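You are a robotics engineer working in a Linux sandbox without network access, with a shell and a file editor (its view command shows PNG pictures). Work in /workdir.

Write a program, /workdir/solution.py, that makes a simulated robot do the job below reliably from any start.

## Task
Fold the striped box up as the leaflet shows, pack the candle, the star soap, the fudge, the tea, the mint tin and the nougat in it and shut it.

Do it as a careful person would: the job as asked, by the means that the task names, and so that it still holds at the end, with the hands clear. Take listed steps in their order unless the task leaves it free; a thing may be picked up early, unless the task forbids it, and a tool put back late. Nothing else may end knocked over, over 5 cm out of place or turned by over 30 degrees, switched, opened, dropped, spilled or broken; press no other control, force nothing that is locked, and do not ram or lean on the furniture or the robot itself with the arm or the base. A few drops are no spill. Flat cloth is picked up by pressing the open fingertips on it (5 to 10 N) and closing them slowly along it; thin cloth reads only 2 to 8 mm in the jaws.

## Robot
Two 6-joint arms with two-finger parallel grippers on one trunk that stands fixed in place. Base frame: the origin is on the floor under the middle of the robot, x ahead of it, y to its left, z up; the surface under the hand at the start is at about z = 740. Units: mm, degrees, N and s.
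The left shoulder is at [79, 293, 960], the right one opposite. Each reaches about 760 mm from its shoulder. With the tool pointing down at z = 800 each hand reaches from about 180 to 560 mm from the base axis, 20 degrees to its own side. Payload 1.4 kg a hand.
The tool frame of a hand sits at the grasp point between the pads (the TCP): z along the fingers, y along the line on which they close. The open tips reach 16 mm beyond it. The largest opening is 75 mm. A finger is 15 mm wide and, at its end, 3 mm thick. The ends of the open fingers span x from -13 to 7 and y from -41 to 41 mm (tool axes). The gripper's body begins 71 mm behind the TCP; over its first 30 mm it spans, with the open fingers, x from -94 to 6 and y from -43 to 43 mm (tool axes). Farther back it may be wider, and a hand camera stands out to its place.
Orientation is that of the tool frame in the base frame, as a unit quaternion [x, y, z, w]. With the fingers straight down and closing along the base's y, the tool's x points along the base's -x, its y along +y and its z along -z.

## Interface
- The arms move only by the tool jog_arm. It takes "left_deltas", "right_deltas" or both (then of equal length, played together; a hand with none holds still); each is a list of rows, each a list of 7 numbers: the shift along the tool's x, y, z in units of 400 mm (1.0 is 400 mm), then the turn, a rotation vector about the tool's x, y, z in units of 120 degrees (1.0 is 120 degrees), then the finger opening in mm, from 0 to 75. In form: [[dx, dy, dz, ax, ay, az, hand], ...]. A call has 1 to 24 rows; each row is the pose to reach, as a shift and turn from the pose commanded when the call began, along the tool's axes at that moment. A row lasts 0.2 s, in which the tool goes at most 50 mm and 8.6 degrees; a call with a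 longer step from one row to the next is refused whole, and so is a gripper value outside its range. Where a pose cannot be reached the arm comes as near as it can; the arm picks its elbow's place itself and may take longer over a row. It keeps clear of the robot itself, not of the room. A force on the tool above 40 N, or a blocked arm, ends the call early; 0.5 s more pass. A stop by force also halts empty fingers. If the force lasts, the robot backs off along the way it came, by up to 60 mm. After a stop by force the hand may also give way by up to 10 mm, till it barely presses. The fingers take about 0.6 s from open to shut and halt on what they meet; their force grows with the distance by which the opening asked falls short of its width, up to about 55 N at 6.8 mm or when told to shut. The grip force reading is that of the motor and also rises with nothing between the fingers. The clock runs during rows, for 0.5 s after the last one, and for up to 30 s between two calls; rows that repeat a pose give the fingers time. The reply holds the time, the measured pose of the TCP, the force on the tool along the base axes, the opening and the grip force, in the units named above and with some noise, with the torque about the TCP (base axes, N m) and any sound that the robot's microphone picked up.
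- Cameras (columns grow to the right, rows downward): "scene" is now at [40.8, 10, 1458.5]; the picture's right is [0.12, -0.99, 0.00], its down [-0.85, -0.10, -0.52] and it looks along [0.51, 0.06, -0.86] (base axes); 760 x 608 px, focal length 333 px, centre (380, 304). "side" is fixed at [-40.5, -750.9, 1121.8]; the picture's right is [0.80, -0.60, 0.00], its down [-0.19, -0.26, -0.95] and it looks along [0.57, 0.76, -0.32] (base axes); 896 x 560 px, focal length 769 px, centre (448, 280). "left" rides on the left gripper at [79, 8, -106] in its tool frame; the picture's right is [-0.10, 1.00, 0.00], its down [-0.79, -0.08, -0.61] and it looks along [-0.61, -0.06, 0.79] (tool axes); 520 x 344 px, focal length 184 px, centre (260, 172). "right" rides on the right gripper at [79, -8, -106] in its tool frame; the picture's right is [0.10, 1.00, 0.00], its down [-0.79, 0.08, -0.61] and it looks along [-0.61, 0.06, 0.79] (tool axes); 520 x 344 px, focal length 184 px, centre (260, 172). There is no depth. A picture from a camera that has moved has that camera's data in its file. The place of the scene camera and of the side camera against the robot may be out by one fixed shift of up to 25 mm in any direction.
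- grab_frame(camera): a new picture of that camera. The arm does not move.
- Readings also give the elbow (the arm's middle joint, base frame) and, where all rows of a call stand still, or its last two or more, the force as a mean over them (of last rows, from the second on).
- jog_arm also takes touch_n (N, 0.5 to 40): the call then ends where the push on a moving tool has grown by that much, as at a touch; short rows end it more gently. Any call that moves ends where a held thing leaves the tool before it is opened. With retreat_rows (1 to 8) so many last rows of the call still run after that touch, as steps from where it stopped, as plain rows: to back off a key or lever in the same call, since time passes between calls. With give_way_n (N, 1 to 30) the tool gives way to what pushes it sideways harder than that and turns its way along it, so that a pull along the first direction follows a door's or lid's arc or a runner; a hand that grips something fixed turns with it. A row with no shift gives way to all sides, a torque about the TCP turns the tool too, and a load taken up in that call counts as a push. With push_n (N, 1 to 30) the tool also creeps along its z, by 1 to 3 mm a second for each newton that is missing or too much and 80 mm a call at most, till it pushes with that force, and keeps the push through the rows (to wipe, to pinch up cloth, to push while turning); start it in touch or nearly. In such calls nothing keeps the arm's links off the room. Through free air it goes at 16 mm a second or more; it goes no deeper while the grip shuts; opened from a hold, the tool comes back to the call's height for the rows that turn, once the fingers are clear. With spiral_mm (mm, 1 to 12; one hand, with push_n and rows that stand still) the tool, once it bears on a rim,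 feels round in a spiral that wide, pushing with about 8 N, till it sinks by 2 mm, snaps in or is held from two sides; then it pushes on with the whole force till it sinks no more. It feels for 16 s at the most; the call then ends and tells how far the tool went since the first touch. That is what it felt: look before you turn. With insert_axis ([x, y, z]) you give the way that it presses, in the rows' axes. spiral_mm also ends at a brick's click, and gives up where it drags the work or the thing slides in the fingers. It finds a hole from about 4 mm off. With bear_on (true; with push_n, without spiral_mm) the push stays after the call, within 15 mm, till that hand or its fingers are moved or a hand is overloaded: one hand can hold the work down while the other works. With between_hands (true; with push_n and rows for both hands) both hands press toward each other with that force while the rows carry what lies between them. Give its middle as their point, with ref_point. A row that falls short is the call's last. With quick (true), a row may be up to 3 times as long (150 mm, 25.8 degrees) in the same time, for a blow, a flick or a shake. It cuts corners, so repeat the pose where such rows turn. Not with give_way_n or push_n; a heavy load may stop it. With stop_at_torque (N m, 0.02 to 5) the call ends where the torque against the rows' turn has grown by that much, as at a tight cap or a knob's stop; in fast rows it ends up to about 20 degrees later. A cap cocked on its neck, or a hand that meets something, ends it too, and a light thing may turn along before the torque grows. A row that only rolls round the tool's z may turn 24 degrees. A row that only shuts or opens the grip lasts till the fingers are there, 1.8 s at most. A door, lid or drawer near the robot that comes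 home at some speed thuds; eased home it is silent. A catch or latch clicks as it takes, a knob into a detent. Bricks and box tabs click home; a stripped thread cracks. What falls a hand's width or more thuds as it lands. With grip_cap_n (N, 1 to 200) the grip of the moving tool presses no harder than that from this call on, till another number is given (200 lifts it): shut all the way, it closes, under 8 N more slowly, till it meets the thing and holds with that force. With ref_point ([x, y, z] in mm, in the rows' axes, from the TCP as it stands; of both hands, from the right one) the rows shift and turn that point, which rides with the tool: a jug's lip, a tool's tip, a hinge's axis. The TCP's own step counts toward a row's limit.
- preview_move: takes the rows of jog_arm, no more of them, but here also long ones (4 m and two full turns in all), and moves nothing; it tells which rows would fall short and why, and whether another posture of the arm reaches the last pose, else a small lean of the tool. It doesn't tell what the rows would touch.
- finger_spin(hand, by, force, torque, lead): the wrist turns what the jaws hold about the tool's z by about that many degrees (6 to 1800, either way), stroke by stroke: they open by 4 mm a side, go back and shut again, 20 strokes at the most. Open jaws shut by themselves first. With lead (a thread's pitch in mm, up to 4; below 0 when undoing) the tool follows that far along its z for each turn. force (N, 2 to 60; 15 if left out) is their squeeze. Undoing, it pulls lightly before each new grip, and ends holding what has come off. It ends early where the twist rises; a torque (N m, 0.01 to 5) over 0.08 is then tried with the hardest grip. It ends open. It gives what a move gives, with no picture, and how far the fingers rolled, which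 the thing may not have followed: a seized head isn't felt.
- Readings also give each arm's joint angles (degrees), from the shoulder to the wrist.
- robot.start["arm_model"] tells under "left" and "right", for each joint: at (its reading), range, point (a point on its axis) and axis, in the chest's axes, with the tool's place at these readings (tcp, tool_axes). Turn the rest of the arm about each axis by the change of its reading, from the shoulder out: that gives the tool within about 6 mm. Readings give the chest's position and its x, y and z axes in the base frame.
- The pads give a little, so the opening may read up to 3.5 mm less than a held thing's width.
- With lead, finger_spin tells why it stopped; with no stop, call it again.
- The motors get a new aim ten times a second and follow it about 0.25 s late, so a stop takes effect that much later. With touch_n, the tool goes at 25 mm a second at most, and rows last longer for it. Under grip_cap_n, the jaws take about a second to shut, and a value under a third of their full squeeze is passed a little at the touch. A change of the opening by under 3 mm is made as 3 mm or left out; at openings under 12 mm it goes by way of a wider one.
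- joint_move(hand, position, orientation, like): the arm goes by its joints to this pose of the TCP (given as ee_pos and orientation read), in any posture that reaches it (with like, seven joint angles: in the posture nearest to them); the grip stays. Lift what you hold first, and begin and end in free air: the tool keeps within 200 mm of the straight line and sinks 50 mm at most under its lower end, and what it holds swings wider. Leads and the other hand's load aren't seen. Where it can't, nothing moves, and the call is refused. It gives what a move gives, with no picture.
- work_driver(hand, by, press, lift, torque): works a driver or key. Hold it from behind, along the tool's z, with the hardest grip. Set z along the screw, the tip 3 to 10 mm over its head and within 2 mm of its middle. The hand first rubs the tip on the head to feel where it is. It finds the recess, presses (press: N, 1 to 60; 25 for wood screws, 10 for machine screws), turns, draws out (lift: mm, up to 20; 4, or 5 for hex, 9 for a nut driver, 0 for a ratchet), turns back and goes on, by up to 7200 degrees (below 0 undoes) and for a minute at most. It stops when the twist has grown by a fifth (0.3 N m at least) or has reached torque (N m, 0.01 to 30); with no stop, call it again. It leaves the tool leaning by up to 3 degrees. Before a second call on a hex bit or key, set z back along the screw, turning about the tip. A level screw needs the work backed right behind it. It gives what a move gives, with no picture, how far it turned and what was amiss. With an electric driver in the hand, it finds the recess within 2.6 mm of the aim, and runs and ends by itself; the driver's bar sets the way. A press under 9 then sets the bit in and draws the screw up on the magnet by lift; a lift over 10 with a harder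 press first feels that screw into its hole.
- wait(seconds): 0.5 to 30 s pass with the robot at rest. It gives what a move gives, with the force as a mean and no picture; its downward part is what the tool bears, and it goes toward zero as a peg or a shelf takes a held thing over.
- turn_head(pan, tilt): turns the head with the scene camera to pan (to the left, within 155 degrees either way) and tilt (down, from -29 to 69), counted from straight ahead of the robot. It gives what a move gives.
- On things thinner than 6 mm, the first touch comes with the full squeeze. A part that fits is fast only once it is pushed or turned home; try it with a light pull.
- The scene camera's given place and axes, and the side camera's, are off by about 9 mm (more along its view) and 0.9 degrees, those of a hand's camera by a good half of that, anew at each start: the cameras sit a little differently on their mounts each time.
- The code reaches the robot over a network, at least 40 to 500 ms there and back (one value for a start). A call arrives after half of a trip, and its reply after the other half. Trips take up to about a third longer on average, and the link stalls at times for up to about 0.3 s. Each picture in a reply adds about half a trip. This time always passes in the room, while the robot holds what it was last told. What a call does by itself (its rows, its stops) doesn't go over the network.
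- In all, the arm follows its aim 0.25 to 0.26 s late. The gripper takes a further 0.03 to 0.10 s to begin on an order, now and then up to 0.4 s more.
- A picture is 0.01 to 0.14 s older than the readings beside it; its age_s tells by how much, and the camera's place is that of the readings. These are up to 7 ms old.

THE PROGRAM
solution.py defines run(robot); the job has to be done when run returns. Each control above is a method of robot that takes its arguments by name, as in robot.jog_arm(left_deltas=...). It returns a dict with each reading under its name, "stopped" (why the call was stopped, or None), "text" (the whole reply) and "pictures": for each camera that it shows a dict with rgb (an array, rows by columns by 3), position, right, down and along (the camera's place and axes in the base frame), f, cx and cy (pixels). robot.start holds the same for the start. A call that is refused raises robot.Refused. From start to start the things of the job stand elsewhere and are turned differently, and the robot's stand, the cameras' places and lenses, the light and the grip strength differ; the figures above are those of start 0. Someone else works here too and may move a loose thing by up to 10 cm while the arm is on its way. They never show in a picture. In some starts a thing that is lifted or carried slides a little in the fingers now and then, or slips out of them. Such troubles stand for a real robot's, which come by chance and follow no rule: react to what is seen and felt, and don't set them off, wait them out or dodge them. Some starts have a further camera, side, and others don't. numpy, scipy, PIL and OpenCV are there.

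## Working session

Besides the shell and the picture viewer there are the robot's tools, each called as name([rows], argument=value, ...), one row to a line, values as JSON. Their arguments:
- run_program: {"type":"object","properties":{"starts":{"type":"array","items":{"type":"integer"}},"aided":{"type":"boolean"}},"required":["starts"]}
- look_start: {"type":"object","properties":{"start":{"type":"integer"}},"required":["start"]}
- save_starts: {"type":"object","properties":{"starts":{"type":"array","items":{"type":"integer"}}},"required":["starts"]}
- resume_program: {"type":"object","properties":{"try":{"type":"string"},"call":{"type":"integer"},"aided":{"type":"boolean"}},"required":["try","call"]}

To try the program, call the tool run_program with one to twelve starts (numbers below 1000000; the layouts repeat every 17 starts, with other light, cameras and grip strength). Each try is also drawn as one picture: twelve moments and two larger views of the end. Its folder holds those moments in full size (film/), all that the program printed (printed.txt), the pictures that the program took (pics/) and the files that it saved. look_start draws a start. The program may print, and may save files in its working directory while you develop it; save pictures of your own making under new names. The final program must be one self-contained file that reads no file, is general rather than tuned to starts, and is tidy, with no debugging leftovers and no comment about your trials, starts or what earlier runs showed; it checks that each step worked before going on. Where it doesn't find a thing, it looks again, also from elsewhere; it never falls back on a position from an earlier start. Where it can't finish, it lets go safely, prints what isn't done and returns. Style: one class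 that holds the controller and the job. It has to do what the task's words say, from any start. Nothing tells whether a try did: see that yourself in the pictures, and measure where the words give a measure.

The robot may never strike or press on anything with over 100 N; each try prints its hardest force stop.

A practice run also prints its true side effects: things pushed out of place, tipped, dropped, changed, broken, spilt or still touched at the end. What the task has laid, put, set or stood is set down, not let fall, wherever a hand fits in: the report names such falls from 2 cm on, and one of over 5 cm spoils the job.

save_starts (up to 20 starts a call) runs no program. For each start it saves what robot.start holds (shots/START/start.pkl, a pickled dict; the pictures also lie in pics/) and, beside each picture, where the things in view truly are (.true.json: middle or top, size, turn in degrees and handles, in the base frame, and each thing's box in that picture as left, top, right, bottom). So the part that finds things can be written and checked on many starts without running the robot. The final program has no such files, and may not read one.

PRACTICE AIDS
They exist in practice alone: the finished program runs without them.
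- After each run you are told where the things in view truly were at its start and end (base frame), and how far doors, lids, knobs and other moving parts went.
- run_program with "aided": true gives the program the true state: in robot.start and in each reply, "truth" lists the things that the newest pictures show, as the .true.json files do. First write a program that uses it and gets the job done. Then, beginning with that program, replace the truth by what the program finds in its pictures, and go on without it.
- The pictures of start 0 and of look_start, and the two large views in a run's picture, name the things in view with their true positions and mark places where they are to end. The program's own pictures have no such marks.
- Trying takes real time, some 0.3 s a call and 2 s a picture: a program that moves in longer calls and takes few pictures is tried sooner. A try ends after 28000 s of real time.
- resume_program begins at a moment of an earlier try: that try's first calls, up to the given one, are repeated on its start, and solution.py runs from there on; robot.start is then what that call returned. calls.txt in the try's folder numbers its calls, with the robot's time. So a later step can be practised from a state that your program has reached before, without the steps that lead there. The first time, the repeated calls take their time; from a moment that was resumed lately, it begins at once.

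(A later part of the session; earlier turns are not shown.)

```bash
cd /workdir; cat dev/fold.py
```

```text
from setup import *


BITE = 12


def rest_angle(folded):
    """A crease keeps about this much of the angle that it was folded to."""
    return 0.65 * max(folded - 13, 0)


class Fold(Setup):
    def follow(self, h, path, grips=None, pushes=None, limit=12):
        """Goes along poses in the box's frame, pushing harder wherever the soft arm has been held back."""
        extra = np.zeros(3)
        for i, T in enumerate(path):
            push = self.box[:3, :3] @ pushes[i] if pushes else 0
            self.go(h, T, grip=grips and grips[i:i + 1], force=push + extra, step=7)
            _, points, axes = self.chain(h, self.solve(h, self.goal[h]))
            goal = apply(self.goal[h], [0, 0, 16])
            levers = np.cross(axes, goal - points)
            give = levers.T @ (levers / STIFFNESS[:, None]) / 1000
            extra = extra + 0.6 * np.linalg.solve(give + 0.5 * np.eye(3), goal - self.tip(h))
            extra *= min(1, limit / np.linalg.norm(extra))

    def stroke(self, h, crease, out, length, R, start, most=None, roll=42):
        """One fingertip stands on the card while the other finger takes a panel's edge up.

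        A low panel is pried up by rolling the hand; a steeper one is then pushed over, to the angle given."""
        axis = np.cross(out, UP)
        inset = min(67 - length * cos(start), 60)
        foot = crease - out * inset + UP * CARD
        hand = lambda lean, width: about(foot, axis, lean) @ place(foot + out * width / 2, R)
        span = lambda lean, angle: inset * cos(lean) + length * cos(angle - lean) if angle - lean < 90 else inset * sin(angle) / sin(angle - lean)
        stuck = lambda lean: lean + np.degrees(np.arcsin(min(sin(start) + inset / length * sin(lean), max(sin(70), sin(start)))))
        width, flat, force = span(0, start), start < 6, 24 if start < 40 else 14
        down = about(foot + out * width / 2, axis, -2 * flat) @ hand(0, width) @ pose([0, 0, 0.7 * flat])
        ready = down if flat else hand(0, 73)
        self.go(h, [pose(UP * 70) @ ready, pose(UP * (length * sin(start) + 12)) @ ready], grip=75, grip_cap_n=200)
        lift = inv(self.box) @ self.press(h, self.box @ ready, 0.7 * force) @ inv(ready)
        if flat:
            self.go(h, lift @ down, force=-UP * 7, grip=width, rest=3, grip_cap_n=20)
        self.go(h, lift @ down, force=-UP * force, grip=width - (BITE if start < 40 else 2), rest=4 if start < 40 else 1, grip_cap_n=5 if start < 40 else 8)
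        turns = [(lean, stuck(lean)) for lean in np.arange(3, (18 if most else roll) + 1, 3)]
        bite = [BITE * (start < 40)] * len(turns)
        if most:
            upright = turns[-1][0], max(turns[-1][1], 92)
            turns += [*np.linspace(turns[-1], upright, 6)[1:], *np.linspace(upright, (roll, most), 9)[1:]]
            bite += [0] * 13
        widths = [span(*step) for step in turns]
        path = [lift @ hand(lean, w) for (lean, _), w in zip(turns, widths)]
        count = len(turns) - 8 * bool(most)
        pushes = [self.box[:3, :3] @ (out * sin(0.45 * lean) - UP * cos(0.45 * lean)) * np.interp(lean, (12, 42), (force, 0.75 * force)) for lean, _ in turns]
        self.go(h, path[:count], force=pushes[:count], grip=list(np.subtract(widths, bite)[:count]), rest=0 if most else 8)
        if most:
            self.go(h, path[count:], force=[-UP * 14] * 8, grip=widths[count:], rest=1, grip_cap_n=20)
        self.rep(f"stroke {start:.0f} {most}", h)
        self.go(h, path[-2::-2] + [lift @ hand(0, 73)], force=-UP * 8, grip=[min(w + 8, 75) for w in widths[-2::-2]] + [75], grip_cap_n=200)
        self.go(h, [lift @ pose(UP * 3) @ hand(0, 73), pose(UP * 70) @ hand(0, 73)], force=[0 * UP] * 2)

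    @staticmethod
    def stroke_ways(crease, out, cameras):
        """The outermost poses of the strokes on a panel, for each way of turning the hand."""
        return [[about(crease - out * inset, np.cross(out, UP), roll) @ place(crease + out * (reach - inset), aim(-UP, camera))
                 for inset, reach, roll in ((15, 36, 0), (15, 25, 42), (60, 10, 42), (60, 10, 42), (60, 36, 0))] for camera in cameras]

    def pry(self, name, crease, out, length, cameras, wanted, most, roll):
        """Strokes a panel up from the table till it stays at the wanted angle; the last stroke takes it to the angle most."""
        for count in range(10):
            before = self.box
            way, = self.bring([("right", self.stroke_ways(crease, out, cameras))], [crease + out * (length * cos(self.angles[name]) + 8)])
            lookout = place(crease + UP * 85, way[0][:3, :3])
            if not count or before is not self.box:
                self.approach("right", lookout, grip=75)
                self.locate("right", {name: 8})
            start = self.angles[name]
            if start > wanted:
                return
            last = start > 27
            try:
                self.stroke("right", crease, out, length, way[0][:3, :3], start, *((most, roll) if last else ()))
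            except Trouble:
                self.withdraw("right")
            self.go("right", lookout, grip=75, force=0 * UP, rest=1)
            self.angles[name] = max(rest_angle(most - 10), start) if last else start + 12
            self.locate("right", {name: 15})
            if self.angles[name] > wanted:
                return
        raise Trouble(f"the {name} didn't come up")

    def raise_side(self, end):
        self.park("left")
        self.pry(end + " side", U * SIGN[end] * 91, U * SIGN[end], 52, (V, -V), 54, 130, 42)

    def push_ways(self, end):
        """A fingertip's ways from outside a raised side, round its crease, till it lies well over the base."""
        out, start = SIGN[end] * U, self.angles[end + " side"]
        spots = [(52 * cos(start) + 14, 30)] + [(38 * cos(angle), 38 * sin(angle)) for angle in (70, 90, 110, 130, 143, 151)]
        turns = [(0, lean, (7, 0, 16)) for lean in (0, 10, 20)] if end == "far" else [
            (camera, lean, (0, -3 * sin(camera), 16)) for lean in (22, 12, 4) for camera in (90, 270)]
        return [[place(out * (91 + u) + UP * (z + CARD), stance(camera, lean * share, 180), tip) for (u, z), share in zip(spots, (1, 1, 1, 0.7, 0.4, 0.4, 0.4))]
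                for camera, lean, tip in turns]

    def set_sides(self):
        """While the left hand holds the blank down, the right one folds each side over far enough that it stays upright."""
        holds = [[place([0, v, CARD], stance(0, lean, 90))] for v, lean in ((-105, 35), (-140, 40))]
        for _ in range(3):
            ends = [end for end in ("near", "far") if self.angles[end + " side"] < 81]
            if not ends:
                return
            hold, *paths = self.bring([("left", holds)] + [("right", self.push_ways(end)) for end in ends])
            self.approach("right", paths[0][0], grip=0)
            self.hold_down("left", hold[0], 18)
            for end, path in zip(ends, paths):
                self.approach("right", path[0], grip=0)
                self.locate("right", {end + " side": 5}, 6)
                self.go("right", path[0], step=20)
                self.follow("right", path[1:] + path[-1:] * 2, pushes=[-UP * push for push in (0, 0, 0, 2, 3, 4, 4, 4)])
                self.go("right", path[-1], force=self.load["right"], rest=8)
                self.rep("pushed over")
                self.go("right", path[-2:1:-1], force=[0 * UP] * 4, step=12)
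                self.angles.update({end + " side": 86, end + " front ear": -10, end + " back ear": -10})
                self.approach("right", place(U * SIGN[end] * 30, stance(heading(path[0][:3, 0]))), grip=75)
                self.locate("right", {end + " side": 8, end + " front ear": 6, end + " back ear": 6}, 6)
            self.let_up("left")
        raise Trouble("the sides don't stay up")

    def twist_panel(self, name, path, most, height=75):
        """Pinches a panel's end, turns it round its crease and lets it set."""
        start, rest = self.angles[name], rest_angle(most)
        self.pinch("right", path[0], height)
        self.angles[name] = (start + rest) / 2
        self.go("right", path[1:], rest=10)
        self.rep("twisted " + name)
        if self.state["right_width"] < 0.4:
            raise Trouble(f"the {name} slipped from the fingers")
        back = min(int((len(path) - 1) * (most - rest) / (most - start)), len(path) - 1)
        self.go("right", path[::-1][1:back + 1])
        self.angles[name] = rest
        self.release("right", height + 15)

    def ear_ways(self, end, row, most):
        name, s = f"{end} {row} ear", SIGN[end]
        spot = s * (126 if row == "front" else 129), SIGN[row] * 106
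        return [[self.grasp(name, spot, -s * U, -s * SIGN[row] * V, {name: turn, end + " side": side}) for turn in np.linspace(self.angles[name] + lead, most, 20)]
                for side in (89, 99, 80) for lead in (0, 10, 20)]

    def fold_front_ear(self, end):
        """The left hand holds the box by the inner wall meanwhile."""
        name = end + " front ear"
        holds = [[self.grasp("inner", (-68, -160), V, U, dict(inner=42), tilt)] for tilt in (0, 8)]
        hold, path = self.bring([("left", holds), ("right", self.ear_ways(end, "front", 153))])
        aside = place([SIGN[end] * 50, 90, 0], stance(0))
        self.approach("right", aside, 95)
        self.pinch("left", hold[0], force=14)
        self.twist_panel(name, path, 153)
        self.approach("right", aside, 95)
        self.release("left")
        self.locate("right", {}, 8)

    def bend_inner_wall(self):
        """Takes the inner wall off the table, so that it can be pinched."""
        self.park("left")
        self.pry("inner", np.array([40, -126.4, 0]), -V, 50.4, (U,), 40, 105, 24)

    @staticmethod
    def roll_course():
        """For the left hand, as it pushes the front wall up to the ears, takes the inner wall over them and straddles both:
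        where its inner fingertip goes, how the hand leans, how far it is open and how it pushes."""
        polar = lambda radius, angle: radius * np.array([cos(angle), sin(angle)])
        stages = [(34, 50, 22, 0), (44, 55, 22, 0), (54, 60, 22, 20), (65, 63, 20, 40), (74, 65, 16, 46), (80, 68, 12, 46), (80, 80, 8, 46),
                  (80, 92, 4, 46), (80, 104, 0, 42), (80, 116, 0, 36), (81, 128, 0, 31), (83, 140, 0, 25), (86, 152, 0, 19), (89, 164, 0, 14)]
        return [((74, 52), 22, 0, 0 * UP)] + [
            (polar(55, front) + polar(27, front + bend), lean, width,
             np.array([0, sin(front + bend) * (bend < 100), cos(front + bend)]) * np.interp(front + bend, (90, 160), (0, 3.5)))
            for front, bend, lean, width in stages]

    def roll_way(self):
        return [place([52, -69.5 - out, up], rot("y", 22) @ stance(0, lean, 90), (0, -width / 2 - 1.5, 16)) for (out, up), lean, width, _ in self.roll_course()]

    def close_front(self):
        """Raises the front wall, rolls the inner wall over the ears and locks it, while the right hand holds the base down."""
        lifts = [[self.grasp("inner", (0, -160), V, U, dict(front=front, top=0, inner=55 - 0.45 * front), tilt) for front in np.linspace(0, 68, 13)] for tilt in (0, 12, 22)]
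        hold, lift, roll, _ = self.bring([("right", [[place([u, 15, CARD], stance(0, 32, 270))] for u in (40, 0)]), ("left", lifts),
                                          ("left", [self.roll_way()]), ("right", [[self.lock_pose(-67)]])])
        self.park("left")
        self.approach("right", hold[0], grip=75)
        self.locate("right", {}, 8)
        self.hold_down("right", hold[0], 22)
        if self.angles["front"] < 20:
            self.pinch("left", lift[0], force=14)
            self.go("left", lift[1:], step=8, rest=10)
            self.rep("lifted", "left")
            self.go("left", lift[-2:6:-1], step=8)
            self.angles.update(front=34, top=5, inner=45)
            self.release("left", 110)
        *_, widths, pushes = zip(*self.roll_course())
        self.approach("left", roll[0], 110, grip=0)
        self.go("left", roll[0], step=20)
        self.angles.update(front=45, top=45, inner=60)
        self.follow("left", roll[1:], list(widths[1:]), pushes[1:])
        self.lock_front()

    @staticmethod
    def lock_pose(v):
        return place([-55, v, 52], stance(0, 55, 270), (-5, -11.5, -2))

    def lock_front(self):
        """The left hand squeezes both walls together while the right one presses on their top, till both tabs have clicked."""
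        clicks = self.clicks
        self.move("left", self.hand("left"), grip=0, rest=5, grip_cap_n=10)
        self.rep("squeezed", "left")
        self.snap("left")
        if not 3 < self.state["left_width"] < 12:
            raise Trouble("the inner wall didn't come over the ears")
        self.let_up("right", 80)
        T = self.lock_pose(apply(inv(self.box), self.tip("left"))[1] + 1)
        self.approach("right", T, 80, grip=0)
        self.go("right", pose(UP * 10) @ T, rest=1)
        self.snap("left")
        self.go("right", [T, T], force=[-UP * 8, -UP * 20], rest=2)
        self.rep("pressing")
        for _ in range(4):
            self.move("left", self.goal["left"], grip=10, rest=2, force=self.load["left"], grip_cap_n=200)
            self.move("left", self.goal["left"], grip=0, rest=5, grip_cap_n=40)
            self.rep(f"lock {self.clicks - clicks}", "left")
            if self.clicks - clicks >= 2:
                break
        self.let_up("right", 80)
        self.approach("right", place([0, 120, 0], stance(0)), 130, grip=75)
        self.angles.update(dict.fromkeys(("front", "top", "inner", "near side", "far side", "near front ear", "far front ear"), 90))
        self.release("left", 90)
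        self.locate("right", {"front": 20, "near back ear": 10, "far back ear": 10})
        self.rep("locked")
        if self.angles["front"] < 80:
            raise Trouble("the front wall didn't lock")
        self.angles["front"] = 90

    def first_side(self):
        """The side that lies away from the robot is the easier one to begin with."""
        return "near" if self.box[:3, 0] @ [2, 1, 0] > 0 else "far"

    def prepare_work(self):
        for h in HANDS:
            self.sync(h)
        self.survey()
        self.calibrate([("right", post) for post in ((330, -380, 170, 270), (300, -260, 150, 180), (340, -140, 130, 100))]
                       + [("left", post) for post in ((320, 60, 170, 90, 10, 270), (300, 0, 140, 170, 20, 300), (400, -40, 130, 60, 25, 315))])
        out = U * SIGN[self.first_side()]
        self.bring([("right", self.stroke_ways(out * 91, out, (V, -V)))], [out * 151], (385, -255))
        self.calibrate([("left", post) for post in ((330, -110, 80, 40, 38, 305), (420, -60, 80, 215, 38, 315), (400, 90, 170, 100), (330, -90, 90, 125, 18, 305))]
                       + [("right", post) for post in ((380, -120, 80, 180, 30, 90), (280, -150, 70, 95, 25, 180), (420, -220, 70, 270, 35, 0),
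                                                       (360, -380, 80, 180, 25, 270), (290, -300, 70, 270, 20, 180), (430, -260, 60, 100))])
```

```bash
cd /workdir; cat dev/setup.py
```

```text
from sight import *

MAP_CORNER, MAP_SIZE, MAP_CELL = np.array([0, -800]), (900, 1500), 3
PARKED = {"left": (280, 280, 980), "right": (250, -520, 980)}
BOARD = 9.0
MIDDLE = np.array([0.0, 60.0, 0.0])
U, V = np.array([1.0, 0, 0]), np.array([0, 1.0, 0])
SIGN = {"near": 1, "far": -1, "front": -1, "back": 1}
# Points of a hand, and how far each must keep from the robot's base plate.
HAND = np.array([(x, y, z, 37) for x in (-94, 6) for y in (-43, 43) for z in (-60, -100)] + [(90, 0, -120, 29), (-44, 0, -166, 45), (0, 0, 16, 29)], float)
# Balls that fill a hand.
BALLS = np.array([(-5, 0, 8, 13), (-12, 0, -30, 24), (-26, 0, -72, 39), (-59, 0, -80, 49), (80, 0, -120, 26), (35, 0, -128, 12), (-48, 0, -130, 36)], float)


def towards(degrees):
    return np.array([cos(degrees), sin(degrees), 0])


def wrap(degrees):
    return (degrees + 180) % 360 - 180


def stance(camera, lean=0, way=0):
    """Fingers down with the camera at a heading, then leaned so that the fingers point towards another heading."""
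    return rot(towards(way - 90), lean) @ aim(-UP, towards(camera))


def stand(middle, yaw):
    return pose([*middle[:2], TABLE], rot("z", yaw)) @ pose(-MIDDLE)


def course(*stops):
    """Stands of the box, close together, from the first stop through the others."""
    found = [stops[0]]
    for start, stop in zip(stops, stops[1:]):
        start, stop = start @ pose(MIDDLE), stop @ pose(MIDDLE)
        count = steps(start, stop, 14, 5)
        found += [blend(start, stop, (i + 1) / count) @ pose(-MIDDLE) for i in range(count)]
    return found


def disc(radius):
    return cv2.getStructuringElement(cv2.MORPH_ELLIPSE, (2 * radius + 1,) * 2)


class Setup(Sight):
    def __init__(self, robot):
        super().__init__(robot)
        self.free = self.clear = np.full((1, 1), 999.0)
        self.edge = self.board = None
        self.treats = {}

    # Free moves

    def reachable(self, h, T, margin=3):
        C, q = self.command(h, T, np.zeros(3))
        if self.margin(h, q) < margin:
            return False
        plate = np.linalg.norm(np.maximum(apply(C, HAND[:, :3])[:, ::2] - (150, 865), 0), axis=1)
        parts = apply(T, HAND[:, :3])
        return (plate > HAND[:, 3]).all() and self.room(parts - np.outer(0.5 * (parts[:, 2] - TABLE), U), self.clear) > 12

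    def gap(self, left, right):
        """How much room there is between the two arms with the hands at these poses."""
        balls = []
        for h, T in zip(HANDS, (left, right)):
            C, joints, axes = self.chain(h, self.command(h, T, np.zeros(3))[1])
            motor, forearm = joints[4] + np.outer((45, 0, -67), axes[4]), np.linspace(joints[3], joints[2], 6)
            balls.append((np.r_[apply(C, BALLS[:, :3]), motor, forearm], np.r_[BALLS[:, 3], 36, 36, 37, 53, [40] * 5]))
        (a, ra), (b, rb) = balls
        return (np.linalg.norm(a[:, None] - b, axis=2) - ra[:, None] - rb).min()

    def leeway(self, h, T, card):
        """How far a hand at this pose is from the card and from the other arm."""
        radii = BALLS[:, 3] + (BALLS[:, 2] > -30) * self.grip[h] * 0.3
        hands = {**self.goal, h: T}
        return min((np.linalg.norm(apply(T, BALLS[:, :3])[:, None] - card, axis=2).min(1) - radii).min(), self.gap(*map(hands.get, HANDS)))

    def swing(self, h, T, grip=None, rest=1):
        """Takes a hand to a true pose by its joints, round the box and the other arm."""
        card = np.zeros((1, 3)) if self.box is None else apply(self.box, self.footprint())
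        start, back, up, home = self.goal[h], pose([0, 0, -50]), pose(UP * 60), pose(PARKED[h], DOWN)
        wanted = min(self.leeway(h, start, card) - 3, self.leeway(h, T, card) - 3, 20)
        best = -np.inf, None
        for stops in [], [start @ back], [T @ back], [up @ start], [up @ T], [start @ back, T @ back], [up @ start, up @ T], [home], [start @ back, home, T @ back]:
            path = self.arc(h, [start, *stops, T])
            least = min(self.leeway(h, P, card) for P in path) - 100 * sum(not self.reachable(h, P, 1) for P in path)
            best = max(best, (least, path), key=lambda item: item[0])
            if least > wanted:
                break
        else:
            self.say("tight swing", h, best[0], wanted)
        self.move(h, best[1], grip, step=47, turn=8.3, rest=rest)

    def rise(self, h, height, **options):
        lift = TABLE + height - apply(self.goal[h], [0, 0, 16])[2]
        if lift > 1:
            self.move(h, pose(UP * lift) @ self.goal[h], **options)

    def park(self, h):
        if np.linalg.norm(self.goal[h][:3, 3] - PARKED[h]) > 60:
            self.rise(h, 85)
            self.swing(h, pose(PARKED[h], DOWN), rest=0)

    def go(self, h, path, **options):
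        """A move in the frame of the box."""
        return self.move(h, [self.box @ T for T in ([path] if isinstance(path, np.ndarray) else path)], **options)

    def here(self, h):
        return inv(self.box) @ self.goal[h]

    def tip(self, h):
        return apply(self.hand(h), [0, 0, 16])

    def approach(self, h, T, height=85, grip=None):
        """Brings a hand high over a pose that is given in the frame of the box."""
        self.rise(h, height)
        self.swing(h, self.box @ pose(UP * max(height - apply(T, [0, 0, 16])[2], 0)) @ T, grip=grip)

    def press(self, h, T, force, **options):
        """Sets the fingertips down with a force, correcting the height by how far the hand really sinks."""
        self.move(h, T, step=15)
        for _ in range(4):
            self.move(h, T, force=-UP * force, rest=1, **options)
            gap = max(self.tip(h)[2] - apply(T, [0, 0, 16])[2] + 0.15 * force, (self.force(h)[2] - force - 7) / 2.3)
            if abs(gap) < 1.2:
                break
            T = pose(UP * gap) @ T
        return T

    def hold_down(self, h, T, force, height=85):
        self.approach(h, T, height, grip=0)
        return self.press(h, self.box @ T, force)

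    def let_up(self, h, height=85):
        self.move(h, [self.hand(h), pose(UP * 8) @ self.hand(h)], force=[self.load[h] * UP, 0 * UP])
        self.rise(h, height)

    def withdraw(self, h, height=85):
        """After a stop: draws the hand back along its fingers while it opens, and takes it up."""
        self.move(h, self.goal[h] @ pose([0, 0, -30]), grip=[min(self.grip[h] + 20, 75)], step=6, grip_cap_n=200)
        self.rise(h, height)

    def grasp(self, name, spot, fingers, camera, angles=(), tilt=0):
        """The pose that pinches a panel with the fingertips at a spot; spot and directions are those of the flat blank."""
        T = frames({**self.angles, **dict(angles)})[name]
        return T @ place([*spot, 0], rot("z", tilt) @ aim(fingers, camera), (-3.5, 0, 16))

    def pinch(self, h, T, height=85, opening=40, force=25):
        """Brings the open fingers down along themselves over a panel, and shuts them on it."""
        before = T @ pose([0, 0, -30])
        self.approach(h, before, height, grip=opening)
        self.go(h, [before, T], step=15, rest=1)
        self.go(h, T, grip=0, rest=4, grip_cap_n=force)
        self.rep("pinched", h)
        if not 0.4 < self.state[h + "_width"] < 9:
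            raise Trouble(f"the {h} hand didn't get the card")

    def release(self, h, height=85, opening=20):
        self.move(h, self.goal[h], grip=opening, rest=2, grip_cap_n=200)
        self.move(h, self.goal[h] @ pose([0, 0, -30]), step=15)
        self.rise(h, height, rest=1)

    # Finding the box

    def survey(self):
        """With both arms out of the way, finds the flat blank and charts the table."""
        for h in HANDS:
            self.park(h)
        for pan, tilt in (-10, 60), (-25, 55), (10, 55):
            if abs(np.subtract(self.state["head pan, tilt"], (pan, tilt))).max() > 2:
                self.call("turn_head", pan=pan, tilt=tilt)
            view = self.look("scene")
            fit = self.find_blank(view)
            if fit:
                self.box = level(self.camera(view) @ inv(fit["C"]))
                self.stands.append(self.box)
                self.note_sighting(view, fit)
                self.chart(view)
                return view
        raise Trouble("the flat box wasn't found")

    def locate(self, h, free=None, loose=12):
        """Updates the box's place, and the free angles, from a picture."""
        view = self.look(h)
        C = inv(self.box) @ self.camera(view)
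        pivot = apply(inv(self.box), self.tip(h)) * [1, 1, 0] if h in HANDS else np.zeros(3)
        spread = (loose, loose, 1, 0.3, 0.3, loose / 4)
        asked, free = free or {}, {name: 3 for name, angle in self.angles.items() if abs(angle) > 4} | (free or {})
        guesses = [self.angles] + [{**self.angles, name: self.angles[name] + way * doubt} for name, doubt in asked.items() if doubt > 7 for way in (-1, 1)]
        fits = [self.fit(view, C, angles, spread, free, pivot, (22, 14, 9, 6, 4, 3, 3)) for angles in guesses]
        for enough, radius, turn in (0.85, 48, 9), (0.7, 128, 30):
            if max(fit["share"] * (fit["count"] > 24) for fit in fits) < enough:
                fits += [self.fit(view, self.search(view, C, angles, radius, turn), angles, spread, free, pivot) for angles in guesses[:3]]
        fit = max(fits, key=lambda fit: fit["count"] * fit["share"] ** 2)
        moved = C @ inv(fit["C"])
        self.say("  see", h, f"{fit['share']:.2f}", fit["count"], apply(moved, pivot) - pivot, f"{heading(moved[:3, 0]):.1f}",
                 *(f"{self.short(k)} {self.angles[k]:.0f}>{fit['angles'][k]:.0f}~{fit['sigma'][k]:.0f}({self.tang().get(k, 999):.0f})" for k in asked))
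        if fit["share"] < 0.6 or fit["count"] < 25:
            return None
        self.box = level(self.box @ moved) if self.box[2, 2] > 0.99 else self.box @ moved
        self.angles = fit["angles"]
        return fit

    def calibrate(self, posts):
        """Looks at the flat blank from several hand poses; the arms' readings are some degrees off until then."""
        for _ in range(3):
            kept, tips, errors = len(self.sightings), len(self.tips), self.errors
            for h, (x, y, z, *turn) in posts:
                T = place([x, y, TABLE + z], stance(*turn))
                if self.reachable(h, T):
                    self.sight_from(h, T)
            before = self.box
            self.survey()
            self.say("calibrated", len(self.sightings) - kept - 1, "of", len(posts), (inv(before) @ self.box)[:2, 3], self.errors[:6], self.errors[12:18])
            if steps(before, self.box, 12, 3) == 1:
                return
            del self.sightings[kept:-1], self.tips[tips:]
            self.adopt(errors)
            self.adjust()
        raise Trouble("the flat box doesn't lie still")

    def sight_from(self, h, T):
        self.park(HANDS[h == "left"])
        self.swing(h, T, grip=75, rest=2)
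        view = self.look(h)
        known = any(seen["camera"] == h for seen, *_ in self.sightings)
        C = self.search(view, inv(self.box) @ self.camera(view), {}, 48 if known else 96, 6 if known else 12)
        fit = self.fit(view, C, {}, (30, 30, 20, 5, 5, 5), reaches=(20, 14, 9, 6, 4, 3, 3))
        if fit["share"] > 0.8 and fit["count"] > 50:
            self.note_fingertips(view)
            self.note_sighting(view, fit)
            self.adjust()

    def find_box(self, names=()):
        """With both arms out of the way, finds the box again, and the angles of these panels."""
        for h in HANDS:
            self.park(h)
        if not self.locate("scene", dict.fromkeys(names, 25), 15):
            raise Trouble("the box wasn't found")
        views = [[place([u, v, 130], stance(camera))] for camera in (0, 60, -60) for u, v in ((30, 0), (90, 60), (-30, 60))]
        if names and (T := self.way("right", views, self.box)):
            self.approach("right", T[0], grip=75)
            self.locate("right", dict.fromkeys(names, 20))

    # Room on the table

    def chart(self, view):
        """Maps the table's front edge, the distance from all that stands on it (free) and from all but the board (clear)."""
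        chroma, lit = (self.from_above(view, image, MAP_CORNER, MAP_SIZE, scale=MAP_CELL) for image in (view["chroma"], self.beside_arms(view)))
        table = ((np.linalg.norm(chroma, axis=2) < 0.06) & (lit > 0.5)).astype(np.uint8)
        table = cv2.morphologyEx(table, cv2.MORPH_OPEN, disc(1))
        card, board = np.zeros_like(table), np.zeros_like(table)
        for *_, outline in PANELS.values():
            cv2.fillPoly(card, [self.cells(apply(self.box, np.c_[outline, np.zeros(len(outline))]))[:, ::-1]], 1)
        span = slice(*self.cells([(0, -500), (0, 150)])[:, 1])
        self.edge = MAP_CORNER[0] + MAP_CELL * np.percentile(table[:, span].argmax(0), 35)
        taken = ((table == 0) & (cv2.dilate(card, disc(4)) == 0) & (lit > 0.5)).astype(np.uint8)
        wood = (chroma[..., 0] - chroma[..., 1] > 0.2) & (lit > 0.5)
        for mask in taken, wood:
            mask[:self.cells([(self.edge + 12, 0)])[0, 0]] = 0
        self.board = self.find_board(wood)
        cv2.fillPoly(board, [self.cells(self.board)[:, ::-1]], 1)
        taken = cv2.morphologyEx(cv2.morphologyEx(taken, cv2.MORPH_OPEN, disc(2)), cv2.MORPH_CLOSE, disc(4)) & (1 - cv2.dilate(board, disc(9)))
        self.free, self.clear = (cv2.distanceTransform(1 - mask, cv2.DIST_L2, 3) * MAP_CELL for mask in (taken | board, taken))

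    def beside_arms(self, view):
        """Where a picture is lit and shows neither arm."""
        C, lit = self.camera(view), view["lit"].copy()
        for h in HANDS:
            joints = self.chain(h, view["joints"][h])[1]
            for point in np.linspace(joints[:-1], joints[1:], 12).reshape(-1, 3):
                cv2.circle(lit, project(view, C, point).astype(int), int(75 * view["f"] / max((point - C[:3, 3]) @ C[:3, 2], 100)), 0, -1)
        return lit

    @staticmethod
    def find_board(wood):
        """The corners of the board that the treats lie on."""
        wood = cv2.morphologyEx(cv2.morphologyEx(wood.astype(np.uint8), cv2.MORPH_OPEN, disc(1)), cv2.MORPH_CLOSE, disc(3))
        boxes = [cv2.minAreaRect(outline) for outline in cv2.findContours(wood, cv2.RETR_EXTERNAL, cv2.CHAIN_APPROX_SIMPLE)[0]]
        if not boxes:
            raise Trouble("the board wasn't found")
        best = min(boxes, key=lambda box: np.linalg.norm(np.sort(box[1]) * MAP_CELL - (145, 245)))
        return MAP_CORNER + MAP_CELL * cv2.boxPoints(best)[:, ::-1]

    @staticmethod
    def cells(points):
        return np.round((np.asarray(points)[..., :2] - MAP_CORNER) / MAP_CELL).astype(np.int32)

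    def room(self, points, chart=None):
        """How far the nearest of the points is from what stands on the table."""
        chart = self.free if chart is None else chart
        cells = np.clip(self.cells(points), 0, np.array(chart.shape) - 1)
        return chart[cells[..., 0], cells[..., 1]].min(-1)

    def footprint(self):
        placed = frames(self.angles)
        return np.array([apply(placed[name], point) for name, point in zip(RIM[0][::3], RIM[1][::3])])

    def berths(self, yaws, wish, pads):
        """Stands at the last of the yaws, the best first: near the wish, with room at all yaws and the pads on the table."""
        spots = np.stack(np.meshgrid(np.arange(280, 540, 8), np.arange(-400, -40, 8), [0]), -1).reshape(-1, 3)
        points = np.r_[self.footprint(), pads] - MIDDLE
        room = np.min([self.room(spots[:, None] + points @ rot("z", yaw).T) for yaw in yaws], 0)
        over = self.edge + 10 - spots[:, 0] - ((pads - MIDDLE) @ rot("z", yaws[-1]).T)[:, 0].min()
        cost = np.linalg.norm(spots[:, :2] - wish[:2], axis=1) + 30 * np.maximum(18 - room, 0) + 30 * np.maximum(over, 0)
        return [stand(spots[i], yaws[-1]) for i in np.argsort(cost) if room[i] > 3 and over[i] < 8]

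    # Moving the box

    def way(self, h, paths, box):
        """The first of these ways, given in the frame of the box, that the hand can go from above; or None."""
        for path in paths:
            lifted = [pose(UP * max(85 - apply(T, [0, 0, 16])[2], 15)) @ T for T in (path[0], path[-1])]
            if all(self.reachable(h, box @ T) for T in lifted + path[::-3] + path[:1]):
                return path
        return None

    def bring(self, needs, pads=(), wish=None):
        """Sees to it that the box stands where the hands can go their ways, and returns one way for each need.

        A need is a hand with ways to choose from; pads are points of the box that have to be over the table."""
        pads = np.array([(u, v, 0) for u in (-65, 65) for v in (-60, 60)] + [*pads], float)
        fits = lambda box: all(self.way(h, paths, box) is not None for h, paths in needs)
        handles = [end for end in ("near", "far") if self.angles[end + " side"] > 50]
        for _ in range(7):
            middle, yaw, points = apply(self.box, MIDDLE), heading(self.box[:3, 0]), apply(self.box, np.r_[pads, self.footprint()])
            straight = abs(wrap(yaw - 180)) < 6 or not handles
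            if straight and points[:len(pads), 0].min() > self.edge and self.room(points) > 8 and fits(self.box):
                if wish is None or np.linalg.norm(middle[:2] - wish) < 30:
                    return [self.way(h, paths, self.box) for h, paths in needs]
            berths = self.berths([180 if handles else yaw], middle if wish is None else wish, pads)
            shifts = lambda slack: [pose(slack * np.array(way)) for way in ((1, -1, 0), (-1, 0, 0), (0, 1, 0))]
            goal = next((box for slack in (14, 5) for box in berths[:500] if all(fits(shift @ box) for shift in shifts(slack))), None)
            self.say("bring", middle, yaw, goal is not None and apply(goal, MIDDLE), self.edge, self.room(points))
            if goal is None:
                raise Trouble("there is no place for the box where the hands can work on it")
            wish = None
            if handles:
                self.carry(handles, goal, pads[:4])
            else:
                self.slide(goal)
        raise Trouble("the box couldn't be brought to its place")

    def slide(self, goal):
        """Slides the flat blank with a fingertip."""
        stands = course(self.box, goal)
        reach = heading(self.box[:3, 3] - self.arm["right"]["base"]) - heading(self.box[:3, 0])
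        tries = (place([*spot, CARD], stance(reach + camera, lean, reach)) for lean in (0, 15, 28, 40)
                 for spot in ((0, 50), (50, 50), (-50, 50), (0, 150), (0, -40)) for camera in (180, 90, 270))
        T = next((T for T in tries if (self.box @ T)[0, 3] > self.edge + 30 and all(self.way("right", [[T]], box) for box in (self.box, goal))), None)
        if T is None:
            raise Trouble("the flat box is out of reach")
        outline = self.board.astype(np.float32)
        under = max(cv2.pointPolygonTest(outline, tuple(point[:2]), True) for point in apply(self.box, self.footprint())) > -8
        force = 18 if under else 9
        self.park("left")
        if under:
            self.pin_board()
        T = inv(self.box) @ self.hold_down("right", T, force, 60)
        pull = force * (0.3 * unit(goal[:3, 3] - self.box[:3, 3] + 1e-9) - UP)
        self.move("right", [box @ T for box in stands[1:]], force=[pull] * len(stands[1:]), rest=2)
        self.let_up("right", 60)
        if under:
            self.let_up("left")
        self.survey()

    def pin_board(self):
        """Holds the board down between the treats, as far from the blank that lies under its edge as may be."""
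        self.park("right")
        self.note_treats("scene")
        corner, along, _, across = self.board
        spots = [np.r_[corner + a * (along - corner) + b * (across - corner), TABLE + BOARD] for a in np.linspace(0.14, 0.86, 19) for b in np.linspace(0.14, 0.86, 19)]
        room = lambda spot: min([np.linalg.norm(spot - find.foot) for find in self.treats.values()] + [46]) + 0.03 * np.linalg.norm(spot - self.box[:3, 3])
        for spot in sorted(spots, key=room, reverse=True)[:60]:
            outward = heading(spot - self.arm["left"]["base"])
            T = self.way("left", [[inv(self.box) @ place(spot, stance(outward + 180, lean, outward), (-3.5, 0, 16))] for lean in (8, 20, 32)], self.box)
            if T:
                self.say("pin", spot, room(spot), len(self.treats))
                return self.hold_down("left", T[0], 12)
        raise Trouble("the board can't be held")

    def carry(self, handles, goal, pads):
        """Pinches an upright side and takes the box as far towards the goal as that one hold allows."""
        stands, footprint = course(self.box, goal), self.footprint()
        rooms = [self.room(apply(box, footprint)) for box in stands]
        if min(rooms) < min(rooms[0], 6):
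            yaws = np.linspace(0, wrap(180 - heading(self.box[:3, 0])), 9) + heading(self.box[:3, 0])
            for pivot in self.berths(yaws, apply(self.box, MIDDLE), pads / 3)[:1]:
                stands = course(self.box, stand(apply(pivot, MIDDLE), yaws[0]), pivot, goal)
        holds = [self.grasp(end + " side", (SIGN[end] * 126, 0), -SIGN[end] * U, camera * V, {end + " side": self.angles[end + " side"] + lead})
                 for lead in (0, 12, 24) for end in handles for camera in (1, -1)]
        good = lambda T: next((i for i, box in enumerate(stands) if self.way("right", [[T]], box) is None), len(stands))
        T = max(holds, key=good)
        stands = stands[:good(T)]
        if len(stands) < 2:
            raise Trouble("the box can't be taken by its side")
        self.park("left")
        self.pinch("right", T, opening=50)
        self.move("right", [box @ T for box in stands[1:]], rest=2)
        self.box = stands[-1]
        self.release("right", 100)
        self.locate("right", loose=10)
```

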